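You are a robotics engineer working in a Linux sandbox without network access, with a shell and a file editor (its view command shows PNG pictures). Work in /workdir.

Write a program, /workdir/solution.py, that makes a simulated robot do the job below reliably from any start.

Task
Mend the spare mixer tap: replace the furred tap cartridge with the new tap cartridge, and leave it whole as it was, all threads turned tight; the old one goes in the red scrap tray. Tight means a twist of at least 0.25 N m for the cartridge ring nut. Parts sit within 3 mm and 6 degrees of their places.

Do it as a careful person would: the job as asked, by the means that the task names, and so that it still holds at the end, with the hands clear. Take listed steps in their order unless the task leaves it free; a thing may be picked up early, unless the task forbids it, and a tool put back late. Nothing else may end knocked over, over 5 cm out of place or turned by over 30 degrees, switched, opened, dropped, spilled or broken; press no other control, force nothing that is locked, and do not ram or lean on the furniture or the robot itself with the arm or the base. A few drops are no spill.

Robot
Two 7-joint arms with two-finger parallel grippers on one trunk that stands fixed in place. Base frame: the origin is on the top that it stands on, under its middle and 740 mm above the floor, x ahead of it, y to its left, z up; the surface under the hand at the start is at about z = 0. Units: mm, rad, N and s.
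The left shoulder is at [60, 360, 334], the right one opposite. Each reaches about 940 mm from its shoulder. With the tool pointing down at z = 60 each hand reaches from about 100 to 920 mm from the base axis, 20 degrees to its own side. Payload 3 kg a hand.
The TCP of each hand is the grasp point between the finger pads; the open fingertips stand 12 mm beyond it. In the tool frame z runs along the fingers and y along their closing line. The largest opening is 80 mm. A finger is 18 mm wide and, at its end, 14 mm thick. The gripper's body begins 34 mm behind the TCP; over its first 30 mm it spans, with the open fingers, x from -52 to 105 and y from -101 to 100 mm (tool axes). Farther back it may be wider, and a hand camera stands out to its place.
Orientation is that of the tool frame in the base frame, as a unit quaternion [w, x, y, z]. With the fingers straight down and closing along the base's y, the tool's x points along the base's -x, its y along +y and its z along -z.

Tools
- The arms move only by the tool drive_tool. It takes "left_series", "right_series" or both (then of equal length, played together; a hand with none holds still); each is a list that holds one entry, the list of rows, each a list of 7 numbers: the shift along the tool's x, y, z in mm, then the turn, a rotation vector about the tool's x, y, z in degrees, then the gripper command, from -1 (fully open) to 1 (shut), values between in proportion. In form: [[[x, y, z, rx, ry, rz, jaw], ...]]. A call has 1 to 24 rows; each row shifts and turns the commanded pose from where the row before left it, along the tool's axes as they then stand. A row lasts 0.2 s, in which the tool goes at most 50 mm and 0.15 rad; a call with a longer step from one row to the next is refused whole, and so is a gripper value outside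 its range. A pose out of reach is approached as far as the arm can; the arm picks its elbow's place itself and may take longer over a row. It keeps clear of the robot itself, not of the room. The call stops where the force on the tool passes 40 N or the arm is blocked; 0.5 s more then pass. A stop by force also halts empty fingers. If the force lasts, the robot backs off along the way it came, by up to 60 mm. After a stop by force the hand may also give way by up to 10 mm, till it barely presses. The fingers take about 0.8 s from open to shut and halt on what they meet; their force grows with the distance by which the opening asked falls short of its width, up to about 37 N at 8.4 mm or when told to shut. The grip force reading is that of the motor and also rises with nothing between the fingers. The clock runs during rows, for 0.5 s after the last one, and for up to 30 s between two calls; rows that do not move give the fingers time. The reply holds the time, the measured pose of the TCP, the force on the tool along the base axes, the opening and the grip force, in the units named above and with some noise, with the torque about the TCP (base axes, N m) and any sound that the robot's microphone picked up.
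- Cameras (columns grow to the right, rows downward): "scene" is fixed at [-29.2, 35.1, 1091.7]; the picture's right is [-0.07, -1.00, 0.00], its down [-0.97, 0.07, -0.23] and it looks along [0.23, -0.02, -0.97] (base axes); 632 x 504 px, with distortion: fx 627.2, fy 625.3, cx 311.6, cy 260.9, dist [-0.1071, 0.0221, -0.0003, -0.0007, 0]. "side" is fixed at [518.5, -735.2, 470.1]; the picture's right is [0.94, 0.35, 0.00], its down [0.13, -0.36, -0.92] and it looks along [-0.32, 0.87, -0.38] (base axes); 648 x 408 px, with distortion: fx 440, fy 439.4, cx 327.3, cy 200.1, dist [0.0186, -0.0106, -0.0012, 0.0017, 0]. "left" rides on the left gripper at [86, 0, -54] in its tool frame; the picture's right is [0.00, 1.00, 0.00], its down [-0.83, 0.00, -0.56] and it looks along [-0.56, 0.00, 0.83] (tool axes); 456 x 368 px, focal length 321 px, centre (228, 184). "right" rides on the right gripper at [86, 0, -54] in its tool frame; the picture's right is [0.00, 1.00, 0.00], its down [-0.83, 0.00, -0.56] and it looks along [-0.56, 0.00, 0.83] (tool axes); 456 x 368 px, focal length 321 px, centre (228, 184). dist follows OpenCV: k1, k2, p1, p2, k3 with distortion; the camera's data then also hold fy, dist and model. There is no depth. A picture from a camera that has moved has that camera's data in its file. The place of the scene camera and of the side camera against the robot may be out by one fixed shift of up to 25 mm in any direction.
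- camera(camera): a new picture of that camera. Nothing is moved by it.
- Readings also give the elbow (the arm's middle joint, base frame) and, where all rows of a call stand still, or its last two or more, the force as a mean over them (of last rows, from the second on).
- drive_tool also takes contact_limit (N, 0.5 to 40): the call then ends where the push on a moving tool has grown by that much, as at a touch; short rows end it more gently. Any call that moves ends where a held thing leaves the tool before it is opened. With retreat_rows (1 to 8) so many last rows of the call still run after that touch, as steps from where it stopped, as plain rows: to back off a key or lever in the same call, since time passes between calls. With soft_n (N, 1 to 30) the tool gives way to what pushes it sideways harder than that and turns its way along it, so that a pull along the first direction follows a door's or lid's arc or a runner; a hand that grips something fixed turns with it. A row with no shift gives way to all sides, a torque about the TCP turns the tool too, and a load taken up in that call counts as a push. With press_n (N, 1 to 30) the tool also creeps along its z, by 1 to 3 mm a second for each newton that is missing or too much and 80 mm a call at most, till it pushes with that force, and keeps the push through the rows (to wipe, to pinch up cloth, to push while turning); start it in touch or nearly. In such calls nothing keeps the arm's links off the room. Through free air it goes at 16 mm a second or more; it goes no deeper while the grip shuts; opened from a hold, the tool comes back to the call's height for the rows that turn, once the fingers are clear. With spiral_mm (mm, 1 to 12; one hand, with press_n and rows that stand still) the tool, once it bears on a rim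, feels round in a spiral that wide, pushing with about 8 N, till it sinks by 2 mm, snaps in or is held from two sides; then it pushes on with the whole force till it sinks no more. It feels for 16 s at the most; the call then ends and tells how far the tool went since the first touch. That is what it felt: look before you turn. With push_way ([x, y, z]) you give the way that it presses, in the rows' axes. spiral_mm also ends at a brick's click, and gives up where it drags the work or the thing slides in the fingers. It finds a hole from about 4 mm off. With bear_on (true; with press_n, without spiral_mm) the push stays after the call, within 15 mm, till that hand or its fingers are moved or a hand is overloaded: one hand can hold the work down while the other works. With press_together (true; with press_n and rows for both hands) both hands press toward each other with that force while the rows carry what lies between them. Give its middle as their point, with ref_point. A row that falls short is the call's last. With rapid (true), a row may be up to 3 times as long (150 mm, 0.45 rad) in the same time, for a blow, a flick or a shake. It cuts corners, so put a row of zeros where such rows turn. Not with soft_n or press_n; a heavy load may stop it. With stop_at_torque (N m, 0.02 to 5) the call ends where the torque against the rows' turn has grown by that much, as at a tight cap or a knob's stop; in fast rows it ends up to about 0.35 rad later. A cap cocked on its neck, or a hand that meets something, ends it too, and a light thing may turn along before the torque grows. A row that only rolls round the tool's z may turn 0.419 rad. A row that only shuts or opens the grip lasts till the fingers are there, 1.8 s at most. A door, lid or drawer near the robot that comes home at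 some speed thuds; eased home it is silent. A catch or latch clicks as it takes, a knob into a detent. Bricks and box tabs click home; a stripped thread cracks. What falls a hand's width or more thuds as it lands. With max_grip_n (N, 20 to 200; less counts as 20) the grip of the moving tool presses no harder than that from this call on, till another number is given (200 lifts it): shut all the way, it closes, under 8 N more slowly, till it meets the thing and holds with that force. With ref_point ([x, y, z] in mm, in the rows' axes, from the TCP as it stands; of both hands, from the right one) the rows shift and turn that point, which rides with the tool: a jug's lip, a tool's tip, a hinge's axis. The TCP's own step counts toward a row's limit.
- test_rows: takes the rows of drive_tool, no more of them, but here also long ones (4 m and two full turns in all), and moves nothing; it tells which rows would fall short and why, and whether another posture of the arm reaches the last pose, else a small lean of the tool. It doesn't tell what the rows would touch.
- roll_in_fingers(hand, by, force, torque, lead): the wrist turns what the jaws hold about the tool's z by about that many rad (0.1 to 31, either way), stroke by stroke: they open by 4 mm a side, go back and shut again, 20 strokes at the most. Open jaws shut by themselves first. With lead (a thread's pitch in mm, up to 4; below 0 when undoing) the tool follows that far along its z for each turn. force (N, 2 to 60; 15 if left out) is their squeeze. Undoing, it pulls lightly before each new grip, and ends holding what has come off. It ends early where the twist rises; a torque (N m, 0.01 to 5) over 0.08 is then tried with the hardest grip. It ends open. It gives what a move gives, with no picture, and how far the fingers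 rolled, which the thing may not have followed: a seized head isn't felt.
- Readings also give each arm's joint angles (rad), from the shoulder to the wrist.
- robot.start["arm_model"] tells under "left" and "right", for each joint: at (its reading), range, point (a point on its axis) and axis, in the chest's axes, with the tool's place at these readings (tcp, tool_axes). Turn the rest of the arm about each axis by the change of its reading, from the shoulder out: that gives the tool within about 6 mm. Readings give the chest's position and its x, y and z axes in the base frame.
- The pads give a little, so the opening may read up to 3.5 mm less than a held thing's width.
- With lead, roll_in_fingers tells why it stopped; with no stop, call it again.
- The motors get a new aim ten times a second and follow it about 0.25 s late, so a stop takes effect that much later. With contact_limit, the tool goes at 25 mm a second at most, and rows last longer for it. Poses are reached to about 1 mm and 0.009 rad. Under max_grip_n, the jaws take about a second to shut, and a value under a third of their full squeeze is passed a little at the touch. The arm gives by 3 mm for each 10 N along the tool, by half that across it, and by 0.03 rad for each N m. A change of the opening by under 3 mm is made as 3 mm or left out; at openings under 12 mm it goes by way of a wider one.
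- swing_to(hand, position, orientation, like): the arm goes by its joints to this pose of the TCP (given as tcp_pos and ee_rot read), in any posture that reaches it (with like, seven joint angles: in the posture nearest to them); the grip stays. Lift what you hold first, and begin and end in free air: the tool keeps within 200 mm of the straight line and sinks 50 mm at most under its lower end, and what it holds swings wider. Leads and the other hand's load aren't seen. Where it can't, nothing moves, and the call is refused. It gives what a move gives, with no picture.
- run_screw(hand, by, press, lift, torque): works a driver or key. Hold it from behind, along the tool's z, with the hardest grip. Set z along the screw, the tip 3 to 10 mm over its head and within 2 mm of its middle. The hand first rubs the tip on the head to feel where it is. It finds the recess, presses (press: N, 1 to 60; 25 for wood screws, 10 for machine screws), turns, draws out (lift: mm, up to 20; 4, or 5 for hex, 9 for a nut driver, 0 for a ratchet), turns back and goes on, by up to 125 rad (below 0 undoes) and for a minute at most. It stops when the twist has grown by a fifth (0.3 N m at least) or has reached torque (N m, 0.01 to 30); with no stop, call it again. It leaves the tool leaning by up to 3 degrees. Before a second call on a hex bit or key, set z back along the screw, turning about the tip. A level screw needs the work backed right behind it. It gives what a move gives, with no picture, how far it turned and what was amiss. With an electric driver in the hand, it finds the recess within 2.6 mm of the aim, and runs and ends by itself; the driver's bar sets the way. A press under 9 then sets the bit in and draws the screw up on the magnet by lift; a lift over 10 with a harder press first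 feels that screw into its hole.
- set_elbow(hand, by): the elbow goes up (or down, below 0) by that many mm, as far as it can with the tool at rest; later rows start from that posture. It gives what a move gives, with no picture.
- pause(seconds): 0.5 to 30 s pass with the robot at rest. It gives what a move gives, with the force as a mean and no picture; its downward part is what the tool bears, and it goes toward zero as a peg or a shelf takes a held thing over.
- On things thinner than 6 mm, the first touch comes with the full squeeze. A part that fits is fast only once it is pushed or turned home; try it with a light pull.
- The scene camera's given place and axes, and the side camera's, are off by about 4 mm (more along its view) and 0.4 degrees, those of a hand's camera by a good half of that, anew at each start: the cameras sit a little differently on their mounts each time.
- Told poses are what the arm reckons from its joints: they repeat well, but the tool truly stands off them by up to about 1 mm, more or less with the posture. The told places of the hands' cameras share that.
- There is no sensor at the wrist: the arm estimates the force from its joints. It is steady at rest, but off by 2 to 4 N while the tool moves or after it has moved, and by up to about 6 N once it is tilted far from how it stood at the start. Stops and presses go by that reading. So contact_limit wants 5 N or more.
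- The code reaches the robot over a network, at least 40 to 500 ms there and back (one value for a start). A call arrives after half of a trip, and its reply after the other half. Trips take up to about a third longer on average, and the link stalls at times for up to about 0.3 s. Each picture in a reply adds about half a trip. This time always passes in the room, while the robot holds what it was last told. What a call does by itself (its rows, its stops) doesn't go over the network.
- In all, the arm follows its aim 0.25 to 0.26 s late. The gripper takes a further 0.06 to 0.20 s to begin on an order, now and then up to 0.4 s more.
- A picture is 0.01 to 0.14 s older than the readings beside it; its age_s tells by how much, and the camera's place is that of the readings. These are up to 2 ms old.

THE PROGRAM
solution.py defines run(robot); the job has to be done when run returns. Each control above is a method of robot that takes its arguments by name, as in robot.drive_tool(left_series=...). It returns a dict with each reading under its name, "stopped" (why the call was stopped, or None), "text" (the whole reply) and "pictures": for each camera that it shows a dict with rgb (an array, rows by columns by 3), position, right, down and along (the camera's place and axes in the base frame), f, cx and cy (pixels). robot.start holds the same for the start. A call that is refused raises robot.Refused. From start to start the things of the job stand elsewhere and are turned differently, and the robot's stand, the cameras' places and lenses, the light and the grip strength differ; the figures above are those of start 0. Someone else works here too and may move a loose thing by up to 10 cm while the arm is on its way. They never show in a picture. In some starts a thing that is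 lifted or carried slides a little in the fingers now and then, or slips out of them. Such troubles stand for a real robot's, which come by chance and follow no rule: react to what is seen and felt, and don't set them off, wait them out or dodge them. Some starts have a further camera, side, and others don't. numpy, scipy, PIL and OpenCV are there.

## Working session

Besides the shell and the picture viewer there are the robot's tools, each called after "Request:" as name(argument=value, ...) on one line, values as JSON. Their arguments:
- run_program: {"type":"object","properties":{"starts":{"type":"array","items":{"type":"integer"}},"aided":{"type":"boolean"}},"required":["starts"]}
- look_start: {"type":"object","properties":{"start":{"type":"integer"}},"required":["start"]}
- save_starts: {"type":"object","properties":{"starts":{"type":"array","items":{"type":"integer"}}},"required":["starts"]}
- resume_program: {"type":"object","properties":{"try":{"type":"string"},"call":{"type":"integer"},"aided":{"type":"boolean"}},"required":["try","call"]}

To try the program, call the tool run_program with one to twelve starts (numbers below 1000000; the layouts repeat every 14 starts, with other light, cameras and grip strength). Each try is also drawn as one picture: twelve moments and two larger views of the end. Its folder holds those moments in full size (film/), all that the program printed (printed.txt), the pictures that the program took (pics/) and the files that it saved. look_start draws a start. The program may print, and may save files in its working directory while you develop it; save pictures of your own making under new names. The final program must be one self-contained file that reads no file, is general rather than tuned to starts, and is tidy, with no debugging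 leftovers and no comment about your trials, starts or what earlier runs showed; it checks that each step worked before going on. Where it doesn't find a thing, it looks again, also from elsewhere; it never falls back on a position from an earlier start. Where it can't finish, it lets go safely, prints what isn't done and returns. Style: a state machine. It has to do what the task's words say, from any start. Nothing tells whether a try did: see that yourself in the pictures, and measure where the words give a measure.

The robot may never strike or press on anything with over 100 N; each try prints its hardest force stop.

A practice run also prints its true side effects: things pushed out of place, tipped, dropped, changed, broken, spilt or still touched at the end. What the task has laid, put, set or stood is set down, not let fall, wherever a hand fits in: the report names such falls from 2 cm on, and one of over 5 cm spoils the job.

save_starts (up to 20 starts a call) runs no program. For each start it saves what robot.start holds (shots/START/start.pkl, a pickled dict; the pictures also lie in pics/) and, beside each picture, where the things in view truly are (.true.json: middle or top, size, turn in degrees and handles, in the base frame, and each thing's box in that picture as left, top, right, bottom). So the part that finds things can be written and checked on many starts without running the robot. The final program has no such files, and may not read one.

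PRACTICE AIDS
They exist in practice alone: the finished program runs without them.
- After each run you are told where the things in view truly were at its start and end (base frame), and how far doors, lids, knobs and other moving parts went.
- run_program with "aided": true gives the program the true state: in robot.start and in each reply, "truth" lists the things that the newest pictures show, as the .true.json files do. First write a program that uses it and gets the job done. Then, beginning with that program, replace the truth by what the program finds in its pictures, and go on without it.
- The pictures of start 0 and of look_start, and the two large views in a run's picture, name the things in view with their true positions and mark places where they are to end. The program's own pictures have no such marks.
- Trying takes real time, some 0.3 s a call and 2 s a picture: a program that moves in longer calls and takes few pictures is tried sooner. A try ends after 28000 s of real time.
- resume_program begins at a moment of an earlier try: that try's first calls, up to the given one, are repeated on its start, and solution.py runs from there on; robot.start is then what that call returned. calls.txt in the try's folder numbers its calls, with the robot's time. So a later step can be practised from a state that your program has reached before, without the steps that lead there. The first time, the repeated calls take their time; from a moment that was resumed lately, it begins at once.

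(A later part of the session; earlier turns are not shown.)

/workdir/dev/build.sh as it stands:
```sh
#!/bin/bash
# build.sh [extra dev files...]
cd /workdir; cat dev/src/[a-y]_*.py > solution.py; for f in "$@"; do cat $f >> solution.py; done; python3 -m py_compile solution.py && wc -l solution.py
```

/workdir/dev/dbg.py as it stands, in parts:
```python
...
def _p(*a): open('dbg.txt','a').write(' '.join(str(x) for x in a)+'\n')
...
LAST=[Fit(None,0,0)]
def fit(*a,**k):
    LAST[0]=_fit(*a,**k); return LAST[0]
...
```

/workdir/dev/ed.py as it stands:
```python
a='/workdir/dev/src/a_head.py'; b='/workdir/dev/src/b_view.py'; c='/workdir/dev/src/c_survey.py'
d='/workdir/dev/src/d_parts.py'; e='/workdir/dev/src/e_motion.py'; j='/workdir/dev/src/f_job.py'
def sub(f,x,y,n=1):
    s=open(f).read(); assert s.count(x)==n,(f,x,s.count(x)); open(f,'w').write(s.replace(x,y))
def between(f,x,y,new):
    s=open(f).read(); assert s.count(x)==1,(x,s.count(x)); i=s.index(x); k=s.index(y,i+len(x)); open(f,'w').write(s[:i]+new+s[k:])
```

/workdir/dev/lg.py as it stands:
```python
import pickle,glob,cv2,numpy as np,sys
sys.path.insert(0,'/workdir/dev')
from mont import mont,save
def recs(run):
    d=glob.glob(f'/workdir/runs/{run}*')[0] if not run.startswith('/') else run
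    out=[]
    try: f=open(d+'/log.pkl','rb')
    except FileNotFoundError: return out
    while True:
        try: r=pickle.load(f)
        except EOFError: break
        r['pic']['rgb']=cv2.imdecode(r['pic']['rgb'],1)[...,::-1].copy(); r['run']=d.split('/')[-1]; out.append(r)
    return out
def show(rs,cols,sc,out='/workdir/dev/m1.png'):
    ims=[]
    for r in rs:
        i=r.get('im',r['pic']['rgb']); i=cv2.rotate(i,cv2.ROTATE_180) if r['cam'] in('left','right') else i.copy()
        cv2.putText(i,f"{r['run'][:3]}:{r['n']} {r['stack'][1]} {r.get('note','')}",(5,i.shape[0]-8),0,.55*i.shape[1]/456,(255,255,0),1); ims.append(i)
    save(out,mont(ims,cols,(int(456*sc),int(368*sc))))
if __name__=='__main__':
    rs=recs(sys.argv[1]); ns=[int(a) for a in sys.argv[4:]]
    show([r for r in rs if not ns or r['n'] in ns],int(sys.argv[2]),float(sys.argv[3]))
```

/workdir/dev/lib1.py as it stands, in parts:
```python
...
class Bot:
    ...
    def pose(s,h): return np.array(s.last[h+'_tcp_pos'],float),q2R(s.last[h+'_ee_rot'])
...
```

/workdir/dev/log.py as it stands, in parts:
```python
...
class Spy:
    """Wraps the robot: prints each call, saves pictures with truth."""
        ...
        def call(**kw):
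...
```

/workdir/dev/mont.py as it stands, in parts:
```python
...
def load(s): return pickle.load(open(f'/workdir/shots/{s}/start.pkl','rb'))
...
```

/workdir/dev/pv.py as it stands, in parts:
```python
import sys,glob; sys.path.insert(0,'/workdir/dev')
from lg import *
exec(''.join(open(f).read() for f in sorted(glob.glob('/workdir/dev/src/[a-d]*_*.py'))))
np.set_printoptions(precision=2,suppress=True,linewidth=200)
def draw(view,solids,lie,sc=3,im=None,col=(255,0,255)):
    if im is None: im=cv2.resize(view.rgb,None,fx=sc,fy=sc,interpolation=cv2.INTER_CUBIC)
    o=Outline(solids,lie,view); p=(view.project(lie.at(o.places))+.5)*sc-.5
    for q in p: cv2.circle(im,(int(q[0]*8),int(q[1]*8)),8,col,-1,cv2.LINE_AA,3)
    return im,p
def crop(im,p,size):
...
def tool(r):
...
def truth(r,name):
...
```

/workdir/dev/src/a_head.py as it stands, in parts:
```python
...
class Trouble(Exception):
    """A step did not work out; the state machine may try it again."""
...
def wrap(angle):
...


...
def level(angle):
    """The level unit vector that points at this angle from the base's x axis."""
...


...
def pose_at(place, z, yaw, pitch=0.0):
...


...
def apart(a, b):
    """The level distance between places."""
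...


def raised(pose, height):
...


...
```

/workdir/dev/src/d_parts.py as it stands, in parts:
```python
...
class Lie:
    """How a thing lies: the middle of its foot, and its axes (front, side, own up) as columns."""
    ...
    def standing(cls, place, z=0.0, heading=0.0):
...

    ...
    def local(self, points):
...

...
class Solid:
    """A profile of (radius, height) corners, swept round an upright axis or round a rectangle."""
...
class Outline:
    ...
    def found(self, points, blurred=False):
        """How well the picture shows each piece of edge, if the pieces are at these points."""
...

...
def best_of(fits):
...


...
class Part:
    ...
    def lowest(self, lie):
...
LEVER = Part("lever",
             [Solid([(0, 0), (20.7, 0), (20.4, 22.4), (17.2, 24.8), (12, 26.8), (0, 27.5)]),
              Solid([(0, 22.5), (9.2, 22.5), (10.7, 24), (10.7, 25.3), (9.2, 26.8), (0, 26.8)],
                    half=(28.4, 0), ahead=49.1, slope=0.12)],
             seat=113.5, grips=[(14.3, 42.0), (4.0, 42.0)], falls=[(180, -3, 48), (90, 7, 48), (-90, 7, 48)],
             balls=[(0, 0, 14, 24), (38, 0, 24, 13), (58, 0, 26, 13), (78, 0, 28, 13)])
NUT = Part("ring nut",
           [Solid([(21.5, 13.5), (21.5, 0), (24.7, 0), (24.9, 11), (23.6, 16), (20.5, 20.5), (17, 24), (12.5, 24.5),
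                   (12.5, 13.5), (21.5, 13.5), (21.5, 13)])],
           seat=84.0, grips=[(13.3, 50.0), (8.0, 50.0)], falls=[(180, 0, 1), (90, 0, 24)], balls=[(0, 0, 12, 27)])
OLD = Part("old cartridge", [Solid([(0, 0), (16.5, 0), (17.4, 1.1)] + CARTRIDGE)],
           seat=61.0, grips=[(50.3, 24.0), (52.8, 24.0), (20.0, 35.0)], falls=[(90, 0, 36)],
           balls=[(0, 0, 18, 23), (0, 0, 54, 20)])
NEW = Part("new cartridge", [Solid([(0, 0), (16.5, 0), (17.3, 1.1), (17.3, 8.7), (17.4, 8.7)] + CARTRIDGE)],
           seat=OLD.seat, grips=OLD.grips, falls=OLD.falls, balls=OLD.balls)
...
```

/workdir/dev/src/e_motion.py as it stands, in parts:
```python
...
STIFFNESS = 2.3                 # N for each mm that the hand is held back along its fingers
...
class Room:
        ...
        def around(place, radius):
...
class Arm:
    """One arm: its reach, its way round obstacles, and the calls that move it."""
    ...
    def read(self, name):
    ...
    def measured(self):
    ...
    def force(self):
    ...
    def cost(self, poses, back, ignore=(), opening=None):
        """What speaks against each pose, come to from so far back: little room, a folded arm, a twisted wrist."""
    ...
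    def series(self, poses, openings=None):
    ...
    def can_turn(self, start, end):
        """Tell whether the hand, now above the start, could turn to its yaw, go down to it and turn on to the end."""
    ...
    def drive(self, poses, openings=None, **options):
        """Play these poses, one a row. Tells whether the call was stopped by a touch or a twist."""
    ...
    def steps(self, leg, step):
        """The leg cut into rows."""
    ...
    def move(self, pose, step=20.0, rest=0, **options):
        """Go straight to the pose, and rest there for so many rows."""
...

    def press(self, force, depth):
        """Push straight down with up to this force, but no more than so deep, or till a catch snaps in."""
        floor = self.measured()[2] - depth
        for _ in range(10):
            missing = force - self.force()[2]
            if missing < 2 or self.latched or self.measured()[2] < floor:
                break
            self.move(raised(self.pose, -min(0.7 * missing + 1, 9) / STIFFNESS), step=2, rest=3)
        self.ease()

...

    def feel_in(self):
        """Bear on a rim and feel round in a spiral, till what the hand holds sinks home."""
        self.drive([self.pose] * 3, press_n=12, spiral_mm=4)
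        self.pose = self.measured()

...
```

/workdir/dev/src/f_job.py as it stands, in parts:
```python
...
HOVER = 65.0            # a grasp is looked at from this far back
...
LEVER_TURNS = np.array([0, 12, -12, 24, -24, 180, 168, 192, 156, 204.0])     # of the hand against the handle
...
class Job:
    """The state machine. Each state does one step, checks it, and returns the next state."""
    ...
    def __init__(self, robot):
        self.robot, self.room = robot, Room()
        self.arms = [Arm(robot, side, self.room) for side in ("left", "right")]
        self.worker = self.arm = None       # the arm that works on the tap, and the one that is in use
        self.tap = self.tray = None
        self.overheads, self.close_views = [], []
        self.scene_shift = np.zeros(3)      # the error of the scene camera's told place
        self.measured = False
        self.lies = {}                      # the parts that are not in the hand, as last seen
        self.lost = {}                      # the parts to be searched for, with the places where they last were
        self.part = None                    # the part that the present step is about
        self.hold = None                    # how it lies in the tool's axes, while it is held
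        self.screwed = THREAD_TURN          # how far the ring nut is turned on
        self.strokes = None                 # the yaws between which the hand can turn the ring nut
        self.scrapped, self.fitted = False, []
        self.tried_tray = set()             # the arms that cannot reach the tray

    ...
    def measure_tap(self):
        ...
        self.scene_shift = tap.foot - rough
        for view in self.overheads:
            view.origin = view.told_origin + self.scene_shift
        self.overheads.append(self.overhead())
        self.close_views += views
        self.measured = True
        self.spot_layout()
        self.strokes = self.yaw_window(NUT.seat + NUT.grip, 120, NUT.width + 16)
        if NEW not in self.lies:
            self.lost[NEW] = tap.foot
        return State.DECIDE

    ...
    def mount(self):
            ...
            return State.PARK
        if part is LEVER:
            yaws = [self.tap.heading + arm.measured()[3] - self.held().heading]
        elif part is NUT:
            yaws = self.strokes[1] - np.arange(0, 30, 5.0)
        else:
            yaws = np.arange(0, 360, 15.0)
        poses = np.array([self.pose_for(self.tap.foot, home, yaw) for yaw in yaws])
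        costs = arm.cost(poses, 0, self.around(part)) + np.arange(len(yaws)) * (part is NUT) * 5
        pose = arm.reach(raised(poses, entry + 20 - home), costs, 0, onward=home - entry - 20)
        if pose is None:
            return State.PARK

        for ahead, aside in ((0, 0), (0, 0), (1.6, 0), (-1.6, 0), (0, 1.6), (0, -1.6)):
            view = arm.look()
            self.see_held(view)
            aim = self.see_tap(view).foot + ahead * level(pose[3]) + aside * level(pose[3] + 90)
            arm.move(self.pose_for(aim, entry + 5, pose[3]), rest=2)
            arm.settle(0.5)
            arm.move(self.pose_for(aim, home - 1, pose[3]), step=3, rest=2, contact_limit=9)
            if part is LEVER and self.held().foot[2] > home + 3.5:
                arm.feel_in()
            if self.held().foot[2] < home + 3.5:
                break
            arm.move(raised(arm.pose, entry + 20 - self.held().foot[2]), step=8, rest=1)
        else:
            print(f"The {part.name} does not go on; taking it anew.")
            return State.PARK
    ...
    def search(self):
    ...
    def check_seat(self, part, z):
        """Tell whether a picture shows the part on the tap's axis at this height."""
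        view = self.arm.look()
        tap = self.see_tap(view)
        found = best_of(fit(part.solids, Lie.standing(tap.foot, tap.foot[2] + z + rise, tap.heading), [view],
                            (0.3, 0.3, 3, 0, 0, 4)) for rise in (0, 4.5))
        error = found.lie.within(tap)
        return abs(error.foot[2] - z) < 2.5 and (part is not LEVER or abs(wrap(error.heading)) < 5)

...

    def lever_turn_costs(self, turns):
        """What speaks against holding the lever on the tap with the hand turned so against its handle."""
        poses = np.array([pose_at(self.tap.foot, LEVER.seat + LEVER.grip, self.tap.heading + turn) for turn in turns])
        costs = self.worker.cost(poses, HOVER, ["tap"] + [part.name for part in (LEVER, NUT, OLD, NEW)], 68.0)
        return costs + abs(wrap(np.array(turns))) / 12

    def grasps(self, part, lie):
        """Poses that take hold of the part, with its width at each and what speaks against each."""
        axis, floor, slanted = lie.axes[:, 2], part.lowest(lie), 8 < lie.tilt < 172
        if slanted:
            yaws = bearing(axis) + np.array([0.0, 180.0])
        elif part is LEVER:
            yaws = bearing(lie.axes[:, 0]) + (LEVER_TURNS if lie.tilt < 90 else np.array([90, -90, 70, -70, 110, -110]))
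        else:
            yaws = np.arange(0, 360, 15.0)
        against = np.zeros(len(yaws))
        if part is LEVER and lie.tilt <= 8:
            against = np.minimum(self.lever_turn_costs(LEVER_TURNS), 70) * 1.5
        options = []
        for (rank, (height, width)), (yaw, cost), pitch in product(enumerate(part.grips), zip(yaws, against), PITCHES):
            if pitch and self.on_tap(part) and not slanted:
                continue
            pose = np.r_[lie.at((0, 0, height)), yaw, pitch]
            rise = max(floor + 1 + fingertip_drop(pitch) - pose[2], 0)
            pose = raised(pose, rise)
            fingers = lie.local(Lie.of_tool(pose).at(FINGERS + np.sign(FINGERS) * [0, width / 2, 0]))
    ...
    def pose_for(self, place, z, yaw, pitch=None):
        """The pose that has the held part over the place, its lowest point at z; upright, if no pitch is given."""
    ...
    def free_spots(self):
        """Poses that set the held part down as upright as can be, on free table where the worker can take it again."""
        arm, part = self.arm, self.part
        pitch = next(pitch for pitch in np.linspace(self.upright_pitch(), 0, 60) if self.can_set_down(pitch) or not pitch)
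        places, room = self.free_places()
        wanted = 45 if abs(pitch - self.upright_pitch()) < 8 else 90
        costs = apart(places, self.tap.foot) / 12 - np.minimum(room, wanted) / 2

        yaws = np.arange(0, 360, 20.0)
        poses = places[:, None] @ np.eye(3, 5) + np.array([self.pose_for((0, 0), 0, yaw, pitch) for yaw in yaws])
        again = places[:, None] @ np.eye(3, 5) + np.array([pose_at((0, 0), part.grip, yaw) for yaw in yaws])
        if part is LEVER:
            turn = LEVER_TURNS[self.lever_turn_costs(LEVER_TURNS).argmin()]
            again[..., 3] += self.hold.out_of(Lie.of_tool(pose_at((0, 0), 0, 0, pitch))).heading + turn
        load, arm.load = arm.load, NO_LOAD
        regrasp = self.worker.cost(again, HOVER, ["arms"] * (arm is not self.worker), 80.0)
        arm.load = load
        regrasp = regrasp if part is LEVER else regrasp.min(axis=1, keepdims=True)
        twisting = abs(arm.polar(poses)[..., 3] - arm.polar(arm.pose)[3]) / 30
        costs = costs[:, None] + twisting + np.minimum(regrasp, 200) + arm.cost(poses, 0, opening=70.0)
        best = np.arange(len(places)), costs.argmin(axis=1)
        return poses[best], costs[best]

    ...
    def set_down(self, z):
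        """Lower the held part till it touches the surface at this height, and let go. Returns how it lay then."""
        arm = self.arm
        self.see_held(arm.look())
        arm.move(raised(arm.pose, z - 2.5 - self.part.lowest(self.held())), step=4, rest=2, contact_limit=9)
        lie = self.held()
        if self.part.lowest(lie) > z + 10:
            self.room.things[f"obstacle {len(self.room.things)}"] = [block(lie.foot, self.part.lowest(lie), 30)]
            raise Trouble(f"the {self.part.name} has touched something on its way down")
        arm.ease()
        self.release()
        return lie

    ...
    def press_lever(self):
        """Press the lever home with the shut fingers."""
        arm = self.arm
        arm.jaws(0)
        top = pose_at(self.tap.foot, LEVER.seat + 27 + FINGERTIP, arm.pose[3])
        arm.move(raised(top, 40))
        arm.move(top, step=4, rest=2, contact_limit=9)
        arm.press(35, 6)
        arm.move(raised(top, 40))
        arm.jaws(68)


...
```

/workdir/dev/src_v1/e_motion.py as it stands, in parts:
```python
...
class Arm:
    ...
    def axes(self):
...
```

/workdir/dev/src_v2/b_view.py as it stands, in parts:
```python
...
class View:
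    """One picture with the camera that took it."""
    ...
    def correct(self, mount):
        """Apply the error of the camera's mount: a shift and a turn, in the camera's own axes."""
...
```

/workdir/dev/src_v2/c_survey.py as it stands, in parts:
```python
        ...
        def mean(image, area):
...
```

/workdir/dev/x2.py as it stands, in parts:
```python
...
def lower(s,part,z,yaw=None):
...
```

View /workdir/dev/m1.png

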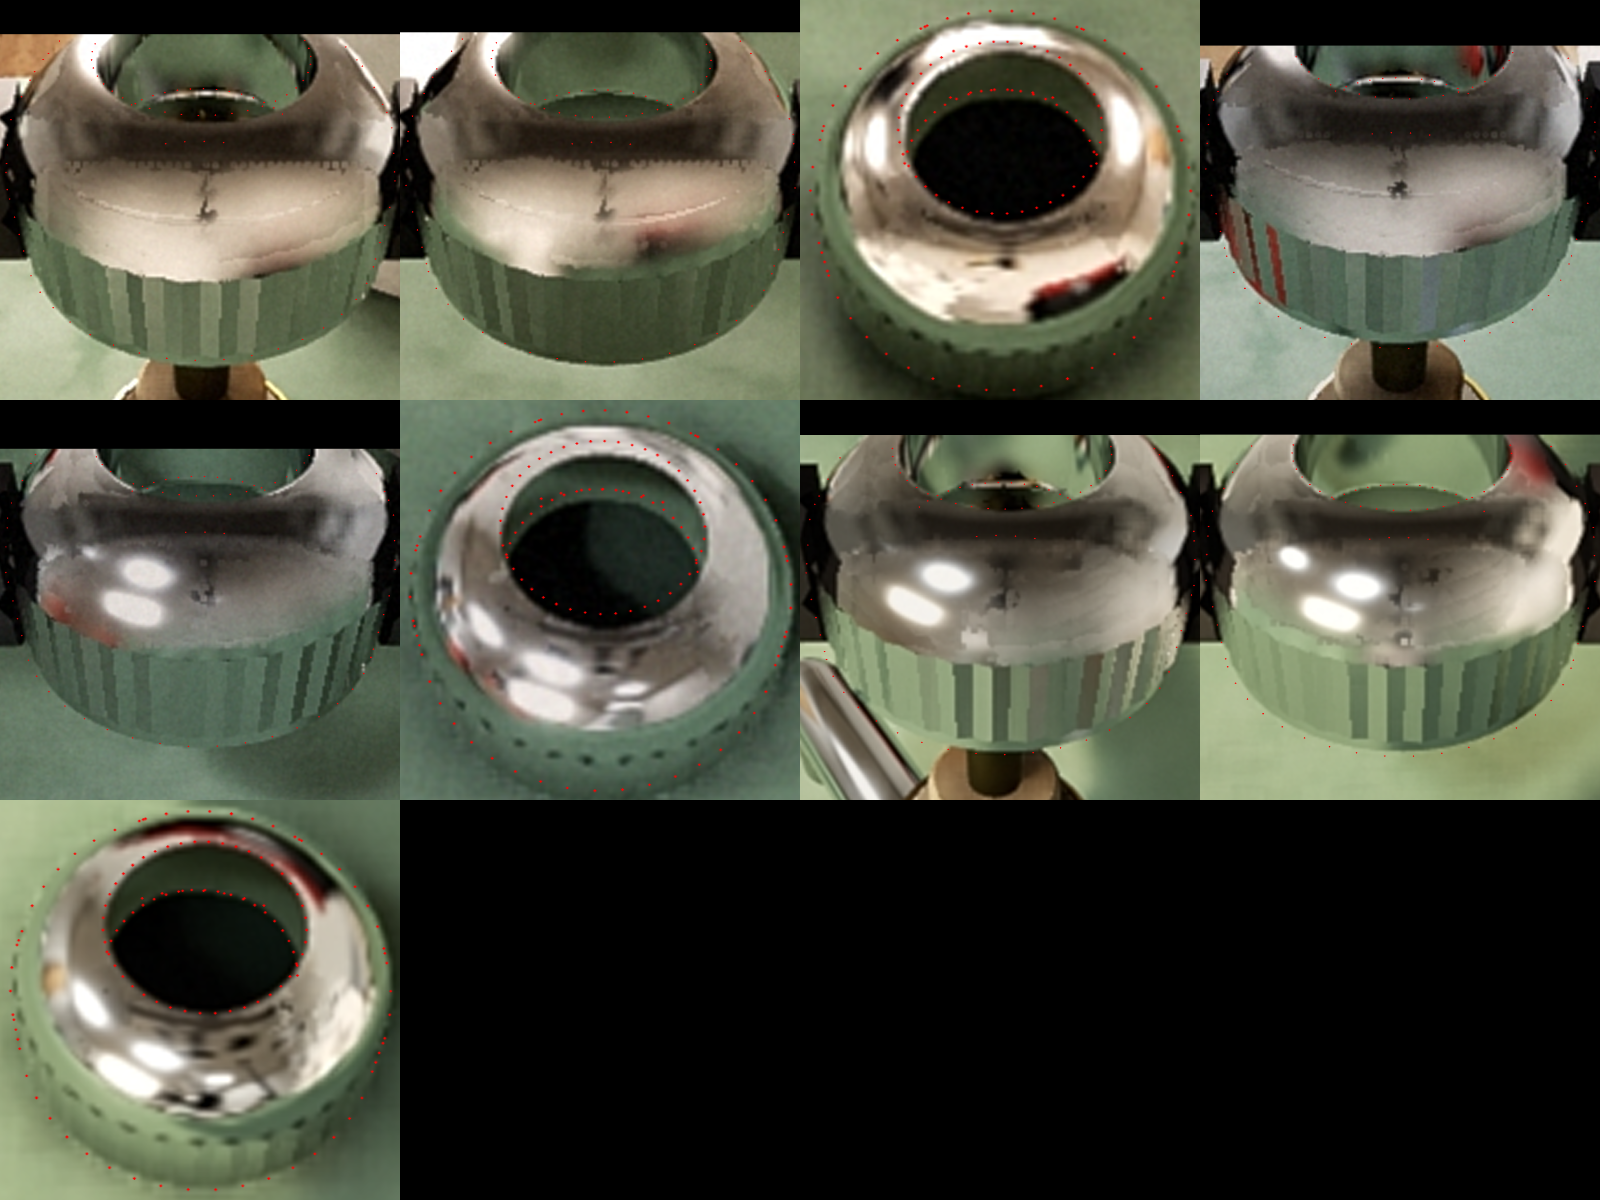

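```bash
cd /workdir/dev; cat > t21.py <<'E'
from pv import *
import pickle
M=pickle.load(open('mounts3.pkl','rb')); H={NUT:[],LEVER:[]}; Tb=[]; Tp=[]
for run in M:
  if run<'031': continue
  for r in recs(run):
    if r['cam']=='scene': continue
    T=tool(r); o=r['rd'][r['cam']+'_opening']
    for part,nm in((NUT,'ring nut'),(LEVER,'lever')):
        t=truth(r,nm)
        if not t or t['tilt']>2: continue
        h=t['yaw']-90; c=np.array(t['centre'])-34*level(h)*(part is LEVER); z=c[2]-(12.4 if part is NUT else 15.8)
        if apart(c,T.foot)>8 or abs(T.axes[2,2])<.995: continue
        v=View(r['pic']).correct(M[run])
        if abs(o-part.width)<3 and T.foot[2]-z<25: H[part].append((v,T,h,z))
        elif part is NUT and z<2: Tb.append((v,Lie.standing(c),T))
        elif part is NUT and r['stack'][0]=='check_seat' and T.foot[2]<175 and truth(r,'lever')['centre'][2]<60: Tp.append((v,Lie.standing(c,0),z))
print(len(H[NUT]),len(H[LEVER]),len(Tb),len(Tp))
def held(S,part):
    E=[]
    for v,T,h,z in H[part]:
        fs=[fit(S,Lie.standing(T.foot,T.foot[2]-part.grip-d,h),[v],(0,2,4,0,0,0),T) for d in(0,3.5,7)]
        f=max(fs,key=lambda f:f.gain*(1.12 if f is fs[0] else 1)); E.append((f.lie.foot[2]-z,T.local(f.lie.foot)[1],f.share,f.gain))
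    E=np.array(E); print(part.name,'held dz,y,share,gain mean',E.mean(0),'sd',E.std(0),'max',abs(E).max(0),'min',E.min(0))
def table(S):
    E=[]
    for v,l,T in Tb:
        f=search(S,[Lie(l.foot+[3,-2,0])],v,14,(5,5,0,0,0,0)); E.append([*((f.lie.foot-l.foot)@T.axes)[:2],f.share])
    E=np.array(E); print(' table',E.mean(0),E.std(0),abs(E).max(0),E.min(0))
    E=[]
    for v,l,z in Tp:
        f=best_of(fit(S,Lie.standing(l.foot,z+d),[v],(.3,.3,3,0,0,0)) for d in(0,4.5)); E.append([f.lie.foot[2]-z,f.share])
    E=np.array(E); print(' tap',E.mean(0),E.std(0),abs(E).max(0),E.min(0))
held(LEVER.solids,LEVER); held(NUT.solids,NUT); table(NUT.solids)
for kz in (9.6,10.2,10.8):
    S=[Solid([(21.5, 13.5), (21.5, 0), (24.7, 0), (24.9, kz),(24.5,kz+.1),(24.5,kz+1), (23.6, 16), (20.5, 20.5), (17, 24), (12.5, 24.5),(12.5, 13.5), (21.5, 13.5), (21.5, 13)])]
    print(kz); held(S,NUT); table(S)
E
python3 t21.py
```

```text
69 74 31 0
lever held dz,y,share,gain mean [ -0.35  -0.07   0.29 106.85] sd [ 1.11  0.67  0.06 33.96] max [  3.44   1.45   0.45 196.13] min [-3.44 -1.35  0.16 45.97]
ring nut held dz,y,share,gain mean [ -0.28  -0.1    0.34 156.16] sd [ 0.74  0.66  0.07 45.68] max [  1.85   1.67   0.52 273.01] min [-1.85 -1.67  0.16 58.99]
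 table [0.12 0.06 0.44] [0.8  0.63 0.04] [1.61 1.39 0.51] [-1.61 -1.39  0.35]/workdir/dev/t21.py:33: RuntimeWarning: Mean of empty slice.
  E=np.array(E); print(' tap',E.mean(0),E.std(0),abs(E).max(0),E.min(0))
numpy/_core/_methods.py:144: RuntimeWarning: invalid value encountered in scalar divide
  ret = ret.dtype.type(ret / rcount)
numpy/_core/_methods.py:222: RuntimeWarning: Degrees of freedom <= 0 for slice
  ret = _var(a, axis=axis, dtype=dtype, out=out, ddof=ddof,
numpy/_core/_methods.py:180: RuntimeWarning: invalid value encountered in divide
  arrmean = um.true_divide(arrmean, div, out=arrmean,
numpy/_core/_methods.py:214: RuntimeWarning: invalid value encountered in scalar divide
  ret = ret.dtype.type(ret / rcount)
Traceback (most recent call last):
  File "/workdir/dev/t21.py", line 34, in <module>
    held(LEVER.solids,LEVER); held(NUT.solids,NUT); table(NUT.solids)
                                                    ~~~~~^^^^^^^^^^^^
  File "/workdir/dev/t21.py", line 33, in table
    E=np.array(E); print(' tap',E.mean(0),E.std(0),abs(E).max(0),E.min(0))
                                                   ~~~~~~~~~~^^^
ValueError: zero-size array to reduction operation maximum which has no identity
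```

```bash
cd /workdir/dev; sed -i "s/r\['stack'\]\[0\]=='check_seat'/r['stack'][1]=='check_seat'/" t21.py; python3 t21.py
```

```text
69 74 31 28
lever held dz,y,share,gain mean [ -0.35  -0.07   0.29 106.85] sd [ 1.11  0.67  0.06 33.96] max [  3.44   1.45   0.45 196.13] min [-3.44 -1.35  0.16 45.97]
ring nut held dz,y,share,gain mean [ -0.28  -0.1    0.34 156.16] sd [ 0.74  0.66  0.07 45.68] max [  1.85   1.67   0.52 273.01] min [-1.85 -1.67  0.16 58.99]
 table [0.12 0.06 0.44] [0.8  0.63 0.04] [1.61 1.39 0.51] [-1.61 -1.39  0.35]
 tap [-0.64  0.21] [1.08 0.05] [2.9  0.29] [-2.9  0.1]
9.6
ring nut held dz,y,share,gain mean [ -0.28  -0.1    0.26 111.45] sd [ 0.76  0.65  0.07 47.33] max [  1.84   1.51   0.45 246.47] min [-1.84 -1.51  0.1   7.11]
 table [0.17 0.02 0.41] [0.82 0.64 0.05] [1.67 1.4  0.51] [-1.58 -1.4   0.29]
 tap [-0.6   0.14] [1.06 0.05] [2.73 0.23] [-2.73  0.04]
10.2
ring nut held dz,y,share,gain mean [ -0.21  -0.08   0.26 111.56] sd [ 0.95  0.67  0.07 48.78] max [  4.52   1.53   0.47 257.89] min [-1.8  -1.53  0.11 -3.46]
 table [0.17 0.03 0.4 ] [0.83 0.64 0.05] [1.69 1.41 0.5 ] [-1.62 -1.41  0.3 ]
 tap [-0.55  0.14] [1.09 0.04] [2.79 0.22] [-2.79  0.05]
10.8
ring nut held dz,y,share,gain mean [ -0.25  -0.12   0.26 113.5 ] sd [ 0.84  0.66  0.06 45.34] max [  3.24   1.52   0.45 245.21] min [-1.83 -1.52  0.1  11.66]
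 table [0.16 0.03 0.4 ] [0.83 0.64 0.04] [1.67 1.44 0.49] [-1.61 -1.44  0.3 ]
 tap [-0.48  0.15] [1.01 0.04] [2.9  0.21] [-2.9   0.06]
```

```bash
cd /workdir/dev; grep -h -o "roll_.*" ../runs/03[38]*/dbg.txt | cut -c1-220 | head -3; grep -h 'roll_in' ../runs/03[38]*/calls.txt | cut -c1-250 | head -20; python3 - <<'E'
from ed import *
between(e,"    def press(self","    def feel_in(",'''    def lower(self, pose):
        """Go down to the pose, the last of the way slowly, and stop at a touch."""
        near = raised(pose, np.clip(self.pose[2] - pose[2], 0, 9))
        rows = [*self.steps([near], 4), *np.linspace(near, pose, 6)[1:], pose, pose]
        self.drive(rows, contact_limit=9)

    def press(self, force, depth):
        """Push straight down with up to this force, but no more than so deep, or till a catch snaps in."""
        z = floor = self.measured()[2]
        while (push := self.force()[2]) < force - 2 and z > floor - depth and not self.latched:
            self.move(raised(self.pose, -min(0.7 * (force - push) + 1, 9) / STIFFNESS), step=2, rest=3)
            sunk, z = z - self.measured()[2], self.measured()[2]
            if sunk < 0.4 and self.force()[2] < push + 1:
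                break
        self.ease()

    def ease(self):
        """Take the push off what the hand bears on, without pulling at it."""
        z = self.measured()[2]
        for _ in range(3):
            if self.force()[2] > 6 and self.measured()[2] < z + 1:
                self.move(raised(self.pose, (self.force()[2] - 3) / STIFFNESS / 1.5), step=4, rest=2)
        self.pose = raised(self.measured(), -max(self.force()[2], 0) / STIFFNESS / 1.5)

''')
sub(j,"arm.move(self.pose_for(aim, home - 1, pose[3]), step=3, rest=2, contact_limit=9)","arm.lower(self.pose_for(aim, home - 1, pose[3]))")
sub(j,"arm.move(raised(arm.pose, z - 2.5 - self.part.lowest(self.held())), step=4, rest=2, contact_limit=9)","arm.lower(raised(arm.pose, z - 3 - self.part.lowest(self.held())))")
sub(j,"""        arm.move(top, step=4, rest=2, contact_limit=9)
""","""        arm.lower(top)
""")
sub(j,"""        costs = arm.cost(poses, 0, self.around(part)) + np.arange(len(yaws)) * (part is NUT) * 5
""","""        costs = arm.cost(raised(poses, -8 * (part is NEW)), 0, self.around(part)) + np.arange(len(yaws)) * (part is NUT) * 5
""")
between(j,"    def lever_turn_costs","    def grasps(",'''    def rate_lever_turns(self):
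        """With the hand over the tap: what speaks against each turn of the hand for pressing the lever on."""
        arm = self.worker
        poses = np.array([pose_at(self.tap.foot, LEVER.seat + LEVER.grip, self.tap.heading + turn) for turn in LEVER_TURNS])
        costs = arm.cost(poses, HOVER, ["tap"] + [part.name for part in (LEVER, NUT, OLD, NEW)], 68.0)
        cramped = [np.isinf(cost) or not arm.can_turn(pose, raised(pose, -14)) for pose, cost in zip(poses, costs)]
        return np.minimum(costs + abs(wrap(LEVER_TURNS)) / 12 + 20 * np.array(cramped), 80)

''')
sub(j,"against = np.minimum(self.lever_turn_costs(LEVER_TURNS), 70) * 1.5","against = 1.5 * self.lever_costs")
sub(j,"turn = LEVER_TURNS[self.lever_turn_costs(LEVER_TURNS).argmin()]","turn = LEVER_TURNS[self.lever_costs.argmin()]")
sub(j,"""        if NEW not in self.lies:
""","""        self.lever_costs = self.rate_lever_turns()
        if NEW not in self.lies:
""")
sub(j,"""        self.scrapped, self.fitted = False, []
""","""        self.lever_costs = None             # what speaks against each of the LEVER_TURNS on the tap
        self.scrapped, self.fitted = False, []
""")
sub(j,"return abs(error.foot[2] - z) < 2.5 and (part is not LEVER or abs(wrap(error.heading)) < 5)","return found.share > 0.09 and abs(error.foot[2] - z) < 2.5 and (part is not LEVER or abs(wrap(error.heading)) < 4)")
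E
cat >> dbg.py <<'E'
_rl=Job.rate_lever_turns
def _r(s): r=_rl(s); _p('    lever turns',r); return r
Job.rate_lever_turns=_r
_bo=best_of
def best_of(f): LAST[0]=_bo(f); return LAST[0]
E
cat > drop.py <<'E'

# ---- dev only: let go of the part for a moment, to practise recoveries
import random as _random
_rng=None; _left={}
_drive=Arm.drive
def _dropping(s,poses,openings=None,**o):
    job=JOB[0]
    if len(s.load) and not o and not openings and len(poses)>2 and job.hold and _left.get(job.part.name,0)>0 and _rng.random()<DROP_P:
        k=_rng.randrange(1,len(poses)); k=min(k,22); _left[job.part.name]-=1
        s.call('drive_tool',**s.series(np.array(poses[:k+1]),[0.]*(k-1)+[s.grip+3]*2)); s.pose=np.array(poses[k]); _p('   DROPPED',job.part.name,s.pose)
        s.call('drive_tool',**s.series(np.array([s.pose]*3),[s.grip+3,0,0]))
        if s.read('opening')<s.grip-3: raise Trouble('dropped')
        if k+1==len(poses): return False
        poses=poses[k+1:]
    return _drive(s,poses,openings,**o)
Arm.drive=_dropping
DROP_P=0.35; JOB=[None]
def run(robot):
    global _rng
    _rng=_random.Random(int(robot.start['pictures']['scene']['rgb'].sum())); _left.update({p.name:2 for p in(LEVER,NUT,OLD,NEW)})
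    JOB[0]=Job(Spy(robot)); JOB[0].TROUBLES=30; JOB[0].run()
E
./build.sh dev/log.py dev/dbg.py dev/drop.py
```

```text
roll_ r t484 [259.8 240.3  97.4] 110.8 0.0 F[-1.4 -1.2 -0.8] Mz-0.3 o73.5 g0 q3 0.0 the twist at the wrist rose to the torque asked for ['fingers rolled: 4.067', 'strokes: 6']
roll_ l t487 [353.9 338.9  97.2] -63.3 0.0 F[-1.1  0.8  0.9] Mz0.04 o73.7 g0 q3 0.8 the twist at the wrist rose to the torque asked for ['stops so far: 1, the hardest at 40 N', 'fingers rolled: 1.1', 'strokes: 3']
roll_ r t485 [260.3 139.4  97.2] 95.1 -0.2 F[1.3 0.2 0.3] Mz-0.03 o74.6 g0 q3 0.2 the twist at the wrist rose to the torque asked for ['fingers rolled: 1.117', 'strokes: 3']
258 484.0 s roll_in_fingers
304 487.0 s roll_in_fingers
259 484.8 s roll_in_fingers
334 633.9 s roll_in_fingers
339 574.5 s roll_in_fingers
323 557.3 s roll_in_fingers
333 525.5 s roll_in_fingers
297 498.0 s roll_in_fingers
266 499.1 s roll_in_fingers
265 494.6 s roll_in_fingers
281 459.4 s roll_in_fingers
332 591.4 s roll_in_fingers
308 522.2 s roll_in_fingers
1802 solution.py
```

Request:
run_program(starts=[42,43,44,48,49,51], aided=true)

```text
start 42: the program ran to its end; ended at 659 s after 416 calls; force stops 0; side effects: none; picture: runs/039_start42/film.png
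truly, at the start (base frame, mm): new tap cartridge middle [171.0, -4.0, 34.0], turned -99.0 degrees; cartridge ring nut middle [260.0, 240.0, 96.0], turned -180.0 degrees; mixer lever middle [260.0, 274.0, 129.0], turned -180.0 degrees; scrap dish top [255.0, -260.0, 4.0], turned -90.0 degrees; leaflet middle [572.0, 45.0, 133.0], turned -94.0 degrees; hobby tool box lid middle [684.0, 590.0, 167.0], turned to -0.0 degrees (shut 0.0, open 105.0); third socket switch middle [809.0, -305.0, 287.0], turned to -7.0 degrees (shut -7.0, open 7.0); fourth socket switch middle [809.0, -335.0, 287.0], turned to 7.0 degrees (shut -7.0, open 7.0); hobby tool box middle [685.0, 590.0, 62.0], turned -90.0 degrees
truly, at the end (base frame, mm): new tap cartridge middle [260.0, 240.0, 95.0], turned -22.0 degrees; cartridge ring nut middle [466.0, 291.0, 13.0], turned -180.0 degrees; mixer lever middle [358.0, 107.0, 16.0], turned 151.0 degrees; furred tap cartridge middle [245.0, -263.0, 38.0], turned 142.0 degrees; scrap dish top [255.0, -260.0, 4.0], turned -90.0 degrees; leaflet middle [572.0, 45.0, 133.0], turned -94.0 degrees
truly, parts that move: hobby tool box lid turns from 0 (shut) to 105 (open) degrees: -0 at the start, -0 to -0 on the way, -0 at the end; third socket switch turns from -7 (shut) to 7 (open) degrees: -7 at the start, -7 to -7 on the way, -7 at the end; fourth socket switch turns from -7 (shut) to 7 (open) degrees: 7 at the start, 7 to 7 on the way, 7 at the end
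park: dropped
Looking for the lever.
park: dropped
Looking for the ring nut.
mount: dropped
Looking for the new cartridge.
fetch: dropped
Looking for the new cartridge.
park: the right arm was stopped: out of reach
Looking for the new cartridge.
fetch: dropped
Looking for the ring nut.
mount: the part has slipped
Looking for the ring nut.
Giving up: there is no room for the ring nut.
Not done: the ring nut is not fitted; the lever is not fitted

start 43: the program ran to its end; ended at 180 s after 126 calls; force stops 0; side effects: none; picture: runs/039_start43/film.png
truly, at the start (base frame, mm): new tap cartridge middle [250.0, 476.0, 34.0], turned -90.0 degrees; cartridge ring nut middle [354.0, 339.0, 96.0], turned 135.0 degrees; mixer lever middle [377.0, 363.0, 129.0], turned 135.0 degrees; furred tap cartridge middle [354.0, 339.0, 95.0], turned 135.0 degrees; scrap dish top [162.0, 190.0, 4.0], turned 37.0 degrees; leaflet middle [380.0, 26.0, 133.0], turned -134.0 degrees
truly, at the end (base frame, mm): new tap cartridge middle [250.0, 476.0, 34.0], turned -90.0 degrees; cartridge ring nut middle [354.0, 339.0, 96.0], turned 135.0 degrees; mixer lever middle [256.0, 666.0, 14.0], turned 136.0 degrees; furred tap cartridge middle [354.0, 339.0, 95.0], turned 135.0 degrees; scrap dish top [162.0, 190.0, 4.0], turned 37.0 degrees; red scrap tray middle [162.0, 190.0, 13.0], turned 37.0 degrees; leaflet middle [380.0, 26.0, 133.0], turned -134.0 degrees
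truly, parts that move: third socket switch turns from -7 (shut) to 7 (open) degrees: -7 at the start, -7 to -7 on the way, -7 at the end; fourth socket switch turns from -7 (shut) to 7 (open) degrees: 7 at the start, 7 to 7 on the way, 7 at the end; hobby tool box lid turns from 0 (shut) to 105 (open) degrees: -0 at the start, -0 to -0 on the way, -0 at the end
park: dropped
Looking for the lever.
Giving up: the right arm cannot withdraw.
Not done: the old cartridge is not in the tray; the new cartridge is not fitted; the ring nut is not fitted; the lever is not fitted

start 44: the program ran to its end; ended at 95 s after 47 calls; force stops 0; side effects: none; picture: runs/039_start44/film.png
truly, at the start (base frame, mm): new tap cartridge middle [336.0, 303.0, 34.0], turned -82.0 degrees; cartridge ring nut middle [210.0, 290.0, 96.0], turned 180.0 degrees; mixer lever middle [210.0, 324.0, 129.0], turned 180.0 degrees; scrap dish top [205.0, -210.0, 4.0], turned -90.0 degrees; hobby tool box lid middle [634.0, 640.0, 167.0], turned to -0.0 degrees (shut 0.0, open 105.0); leaflet middle [547.0, 103.0, 133.0], turned -82.0 degrees; hobby tool box middle [635.0, 640.0, 62.0], turned -90.0 degrees; third socket switch middle [758.0, -255.0, 287.0], turned to -7.0 degrees (shut -7.0, open 7.0)
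truly, at the end (base frame, mm): new tap cartridge middle [336.0, 303.0, 34.0], turned -82.0 degrees; cartridge ring nut middle [210.0, 290.0, 96.0], turned 180.0 degrees; mixer lever middle [210.0, 324.0, 129.0], turned 180.0 degrees; scrap dish top [205.0, -210.0, 4.0], turned -90.0 degrees; fourth socket switch middle [758.0, -285.0, 287.0], turned to 7.0 degrees (shut -7.0, open 7.0); third socket switch middle [758.0, -255.0, 287.0], turned to -7.0 degrees (shut -7.0, open 7.0)
truly, parts that move: hobby tool box lid turns from 0 (shut) to 105 (open) degrees: -0 at the start, -0 to -0 on the way, -0 at the end; third socket switch turns from -7 (shut) to 7 (open) degrees: -7 at the start, -7 to -7 on the way, -7 at the end; fourth socket switch turns from -7 (shut) to 7 (open) degrees: 7 at the start, 7 to 7 on the way, 7 at the end
Giving up: there is no room to turn the hand over the tap.
Not done: the old cartridge is not in the tray; the new cartridge is not fitted; the ring nut is not fitted; the lever is not fitted

start 48: the program crashed; ended at 553 s after 368 calls; force stops 1, the hardest at 40 N; side effects: none; picture: runs/039_start48/film.png
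truly, at the start (base frame, mm): new tap cartridge middle [193.0, -54.0, 34.0], turned -52.0 degrees; cartridge ring nut middle [260.0, 140.0, 96.0], turned -180.0 degrees; mixer lever middle [260.0, 174.0, 129.0], turned -180.0 degrees; scrap dish top [255.0, -360.0, 4.0], turned -90.0 degrees; fourth socket switch middle [809.0, -435.0, 287.0], turned to 7.0 degrees (shut -7.0, open 7.0); leaflet middle [564.0, 37.0, 133.0], turned -98.0 degrees; hobby tool box lid middle [684.0, 490.0, 167.0], turned to -0.0 degrees (shut 0.0, open 105.0)
truly, at the end (base frame, mm): new tap cartridge middle [199.0, -10.0, 34.0], turned 44.0 degrees; cartridge ring nut middle [308.0, -9.0, 13.0], turned -173.0 degrees; mixer lever middle [366.0, 360.0, 16.0], turned -179.0 degrees; scrap dish top [255.0, -360.0, 4.0], turned -90.0 degrees; red scrap tray middle [255.0, -360.0, 13.0], turned -90.0 degrees; leaflet middle [564.0, 37.0, 133.0], turned -98.0 degrees
truly, parts that move: fourth socket switch turns from -7 (shut) to 7 (open) degrees: 7 at the start, 7 to 7 on the way, 7 at the end; hobby tool box lid turns from 0 (shut) to 105 (open) degrees: -0 at the start, -0 to -0 on the way, -0 at the end; third socket switch turns from -7 (shut) to 7 (open) degrees: -7 at the start, -7 to -7 on the way, -7 at the end
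fetch: dropped
Looking for the lever.
mount: dropped
Looking for the new cartridge.
park: the right arm was stopped: out of reach
Looking for the new cartridge.
Looking for the new cartridge.
park: the right arm was stopped: out of reach
recover: dropped
Looking for the new cartridge.
park: the right arm was stopped: stopped in row 2 (right hand): the force on the tool passed its limit at 40 N (the readings are from after the stop); the commanded pose is now the measured one
Traceback (most recent call last):
  File "solution.py", line 1802, in run
    JOB[0]=Job(Spy(robot)); JOB[0].TROUBLES=30; JOB[0].run()
                                                ~~~~~~~~~~^^
  File "solution.py", line 967, in run
    state = getattr(self, state.name.lower())()
  File "solution.py", line 1771, in g
    return f(s)
  File "solution.py", line 1051, in fetch
    part, lie = self.part, self.lies[self.part]
                           ~~~~~~~~~^^^^^^^^^^^
KeyError: <<run_path>.Part object at 0x7fd80a367820>

start 49: the program ran to its end; ended at 703 s after 405 calls; force stops 1, the hardest at 40 N; side effects: none; picture: runs/039_start49/film.png
truly, at the start (base frame, mm): new tap cartridge middle [103.0, 79.0, 34.0], turned 28.0 degrees; cartridge ring nut middle [260.0, 140.0, 96.0], turned -180.0 degrees; mixer lever middle [260.0, 174.0, 129.0], turned -180.0 degrees; scrap dish top [255.0, -360.0, 4.0], turned -90.0 degrees; hobby tool box lid middle [684.0, 490.0, 167.0], turned to -0.0 degrees (shut 0.0, open 105.0); hobby tool box middle [685.0, 490.0, 62.0], turned -90.0 degrees; leaflet middle [553.0, -47.0, 133.0], turned -87.0 degrees
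truly, at the end (base frame, mm): new tap cartridge middle [260.0, 140.0, 95.0], turned -122.0 degrees; cartridge ring nut middle [260.0, 140.0, 96.0], turned 80.0 degrees; mixer lever middle [260.0, 174.0, 129.0], turned -180.0 degrees; furred tap cartridge middle [248.0, -357.0, 38.0], turned 118.0 degrees; scrap dish top [255.0, -360.0, 4.0], turned -90.0 degrees; fourth socket switch middle [809.0, -435.0, 287.0], turned to 7.0 degrees (shut -7.0, open 7.0); third socket switch middle [809.0, -405.0, 287.0], turned to -7.0 degrees (shut -7.0, open 7.0)
truly, parts that move: hobby tool box lid turns from 0 (shut) to 105 (open) degrees: -0 at the start, -0 to -0 on the way, -0 at the end; third socket switch turns from -7 (shut) to 7 (open) degrees: -7 at the start, -7 to -7 on the way, -7 at the end; fourth socket switch turns from -7 (shut) to 7 (open) degrees: 7 at the start, 7 to 7 on the way, 7 at the end
fetch: dropped
Looking for the new cartridge.
mount: dropped
Looking for the ring nut.
fetch: dropped
Looking for the lever.
fetch: dropped
Looking for the lever.
The tap has its new cartridge, and the old one is in the scrap tray.

start 51: the program ran to its end; ended at 855 s after 458 calls; force stops 0; side effects: mixer nut on the floor; picture: runs/039_start51/film.png
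truly, at the start (base frame, mm): new tap cartridge middle [385.0, 228.0, 34.0], turned -133.0 degrees; cartridge ring nut middle [260.0, 140.0, 96.0], turned -180.0 degrees; mixer lever middle [260.0, 174.0, 129.0], turned -180.0 degrees; furred tap cartridge middle [260.0, 140.0, 95.0], turned -180.0 degrees; scrap dish top [185.0, -42.0, 4.0], turned -96.0 degrees; leaflet middle [619.0, 42.0, 133.0], turned -107.0 degrees; hobby tool box lid middle [684.0, 490.0, 167.0], turned to -0.0 degrees (shut 0.0, open 105.0); hobby tool box middle [685.0, 490.0, 62.0], turned -90.0 degrees
truly, at the end (base frame, mm): 
truly, parts that move: hobby tool box lid turns from 0 (shut) to 105 (open) degrees: -0 at the start, -0 to -0 on the way, -0 at the end; fourth socket switch turns from -7 (shut) to 7 (open) degrees: 7 at the start, 7 to 7 on the way, 7 at the end; third socket switch turns from -7 (shut) to 7 (open) degrees: -7 at the start, -7 to -7 on the way, -7 at the end
fetch: dropped
Looking for the lever.
park: the lever has touched something on its way down
park: the lever has touched something on its way down
park: dropped
Looking for the ring nut.
Giving up: the ring nut is nowhere to be found.
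Not done: the old cartridge is not in the tray; the new cartridge is not fitted; the ring nut is not fitted; the lever is not fitted
```

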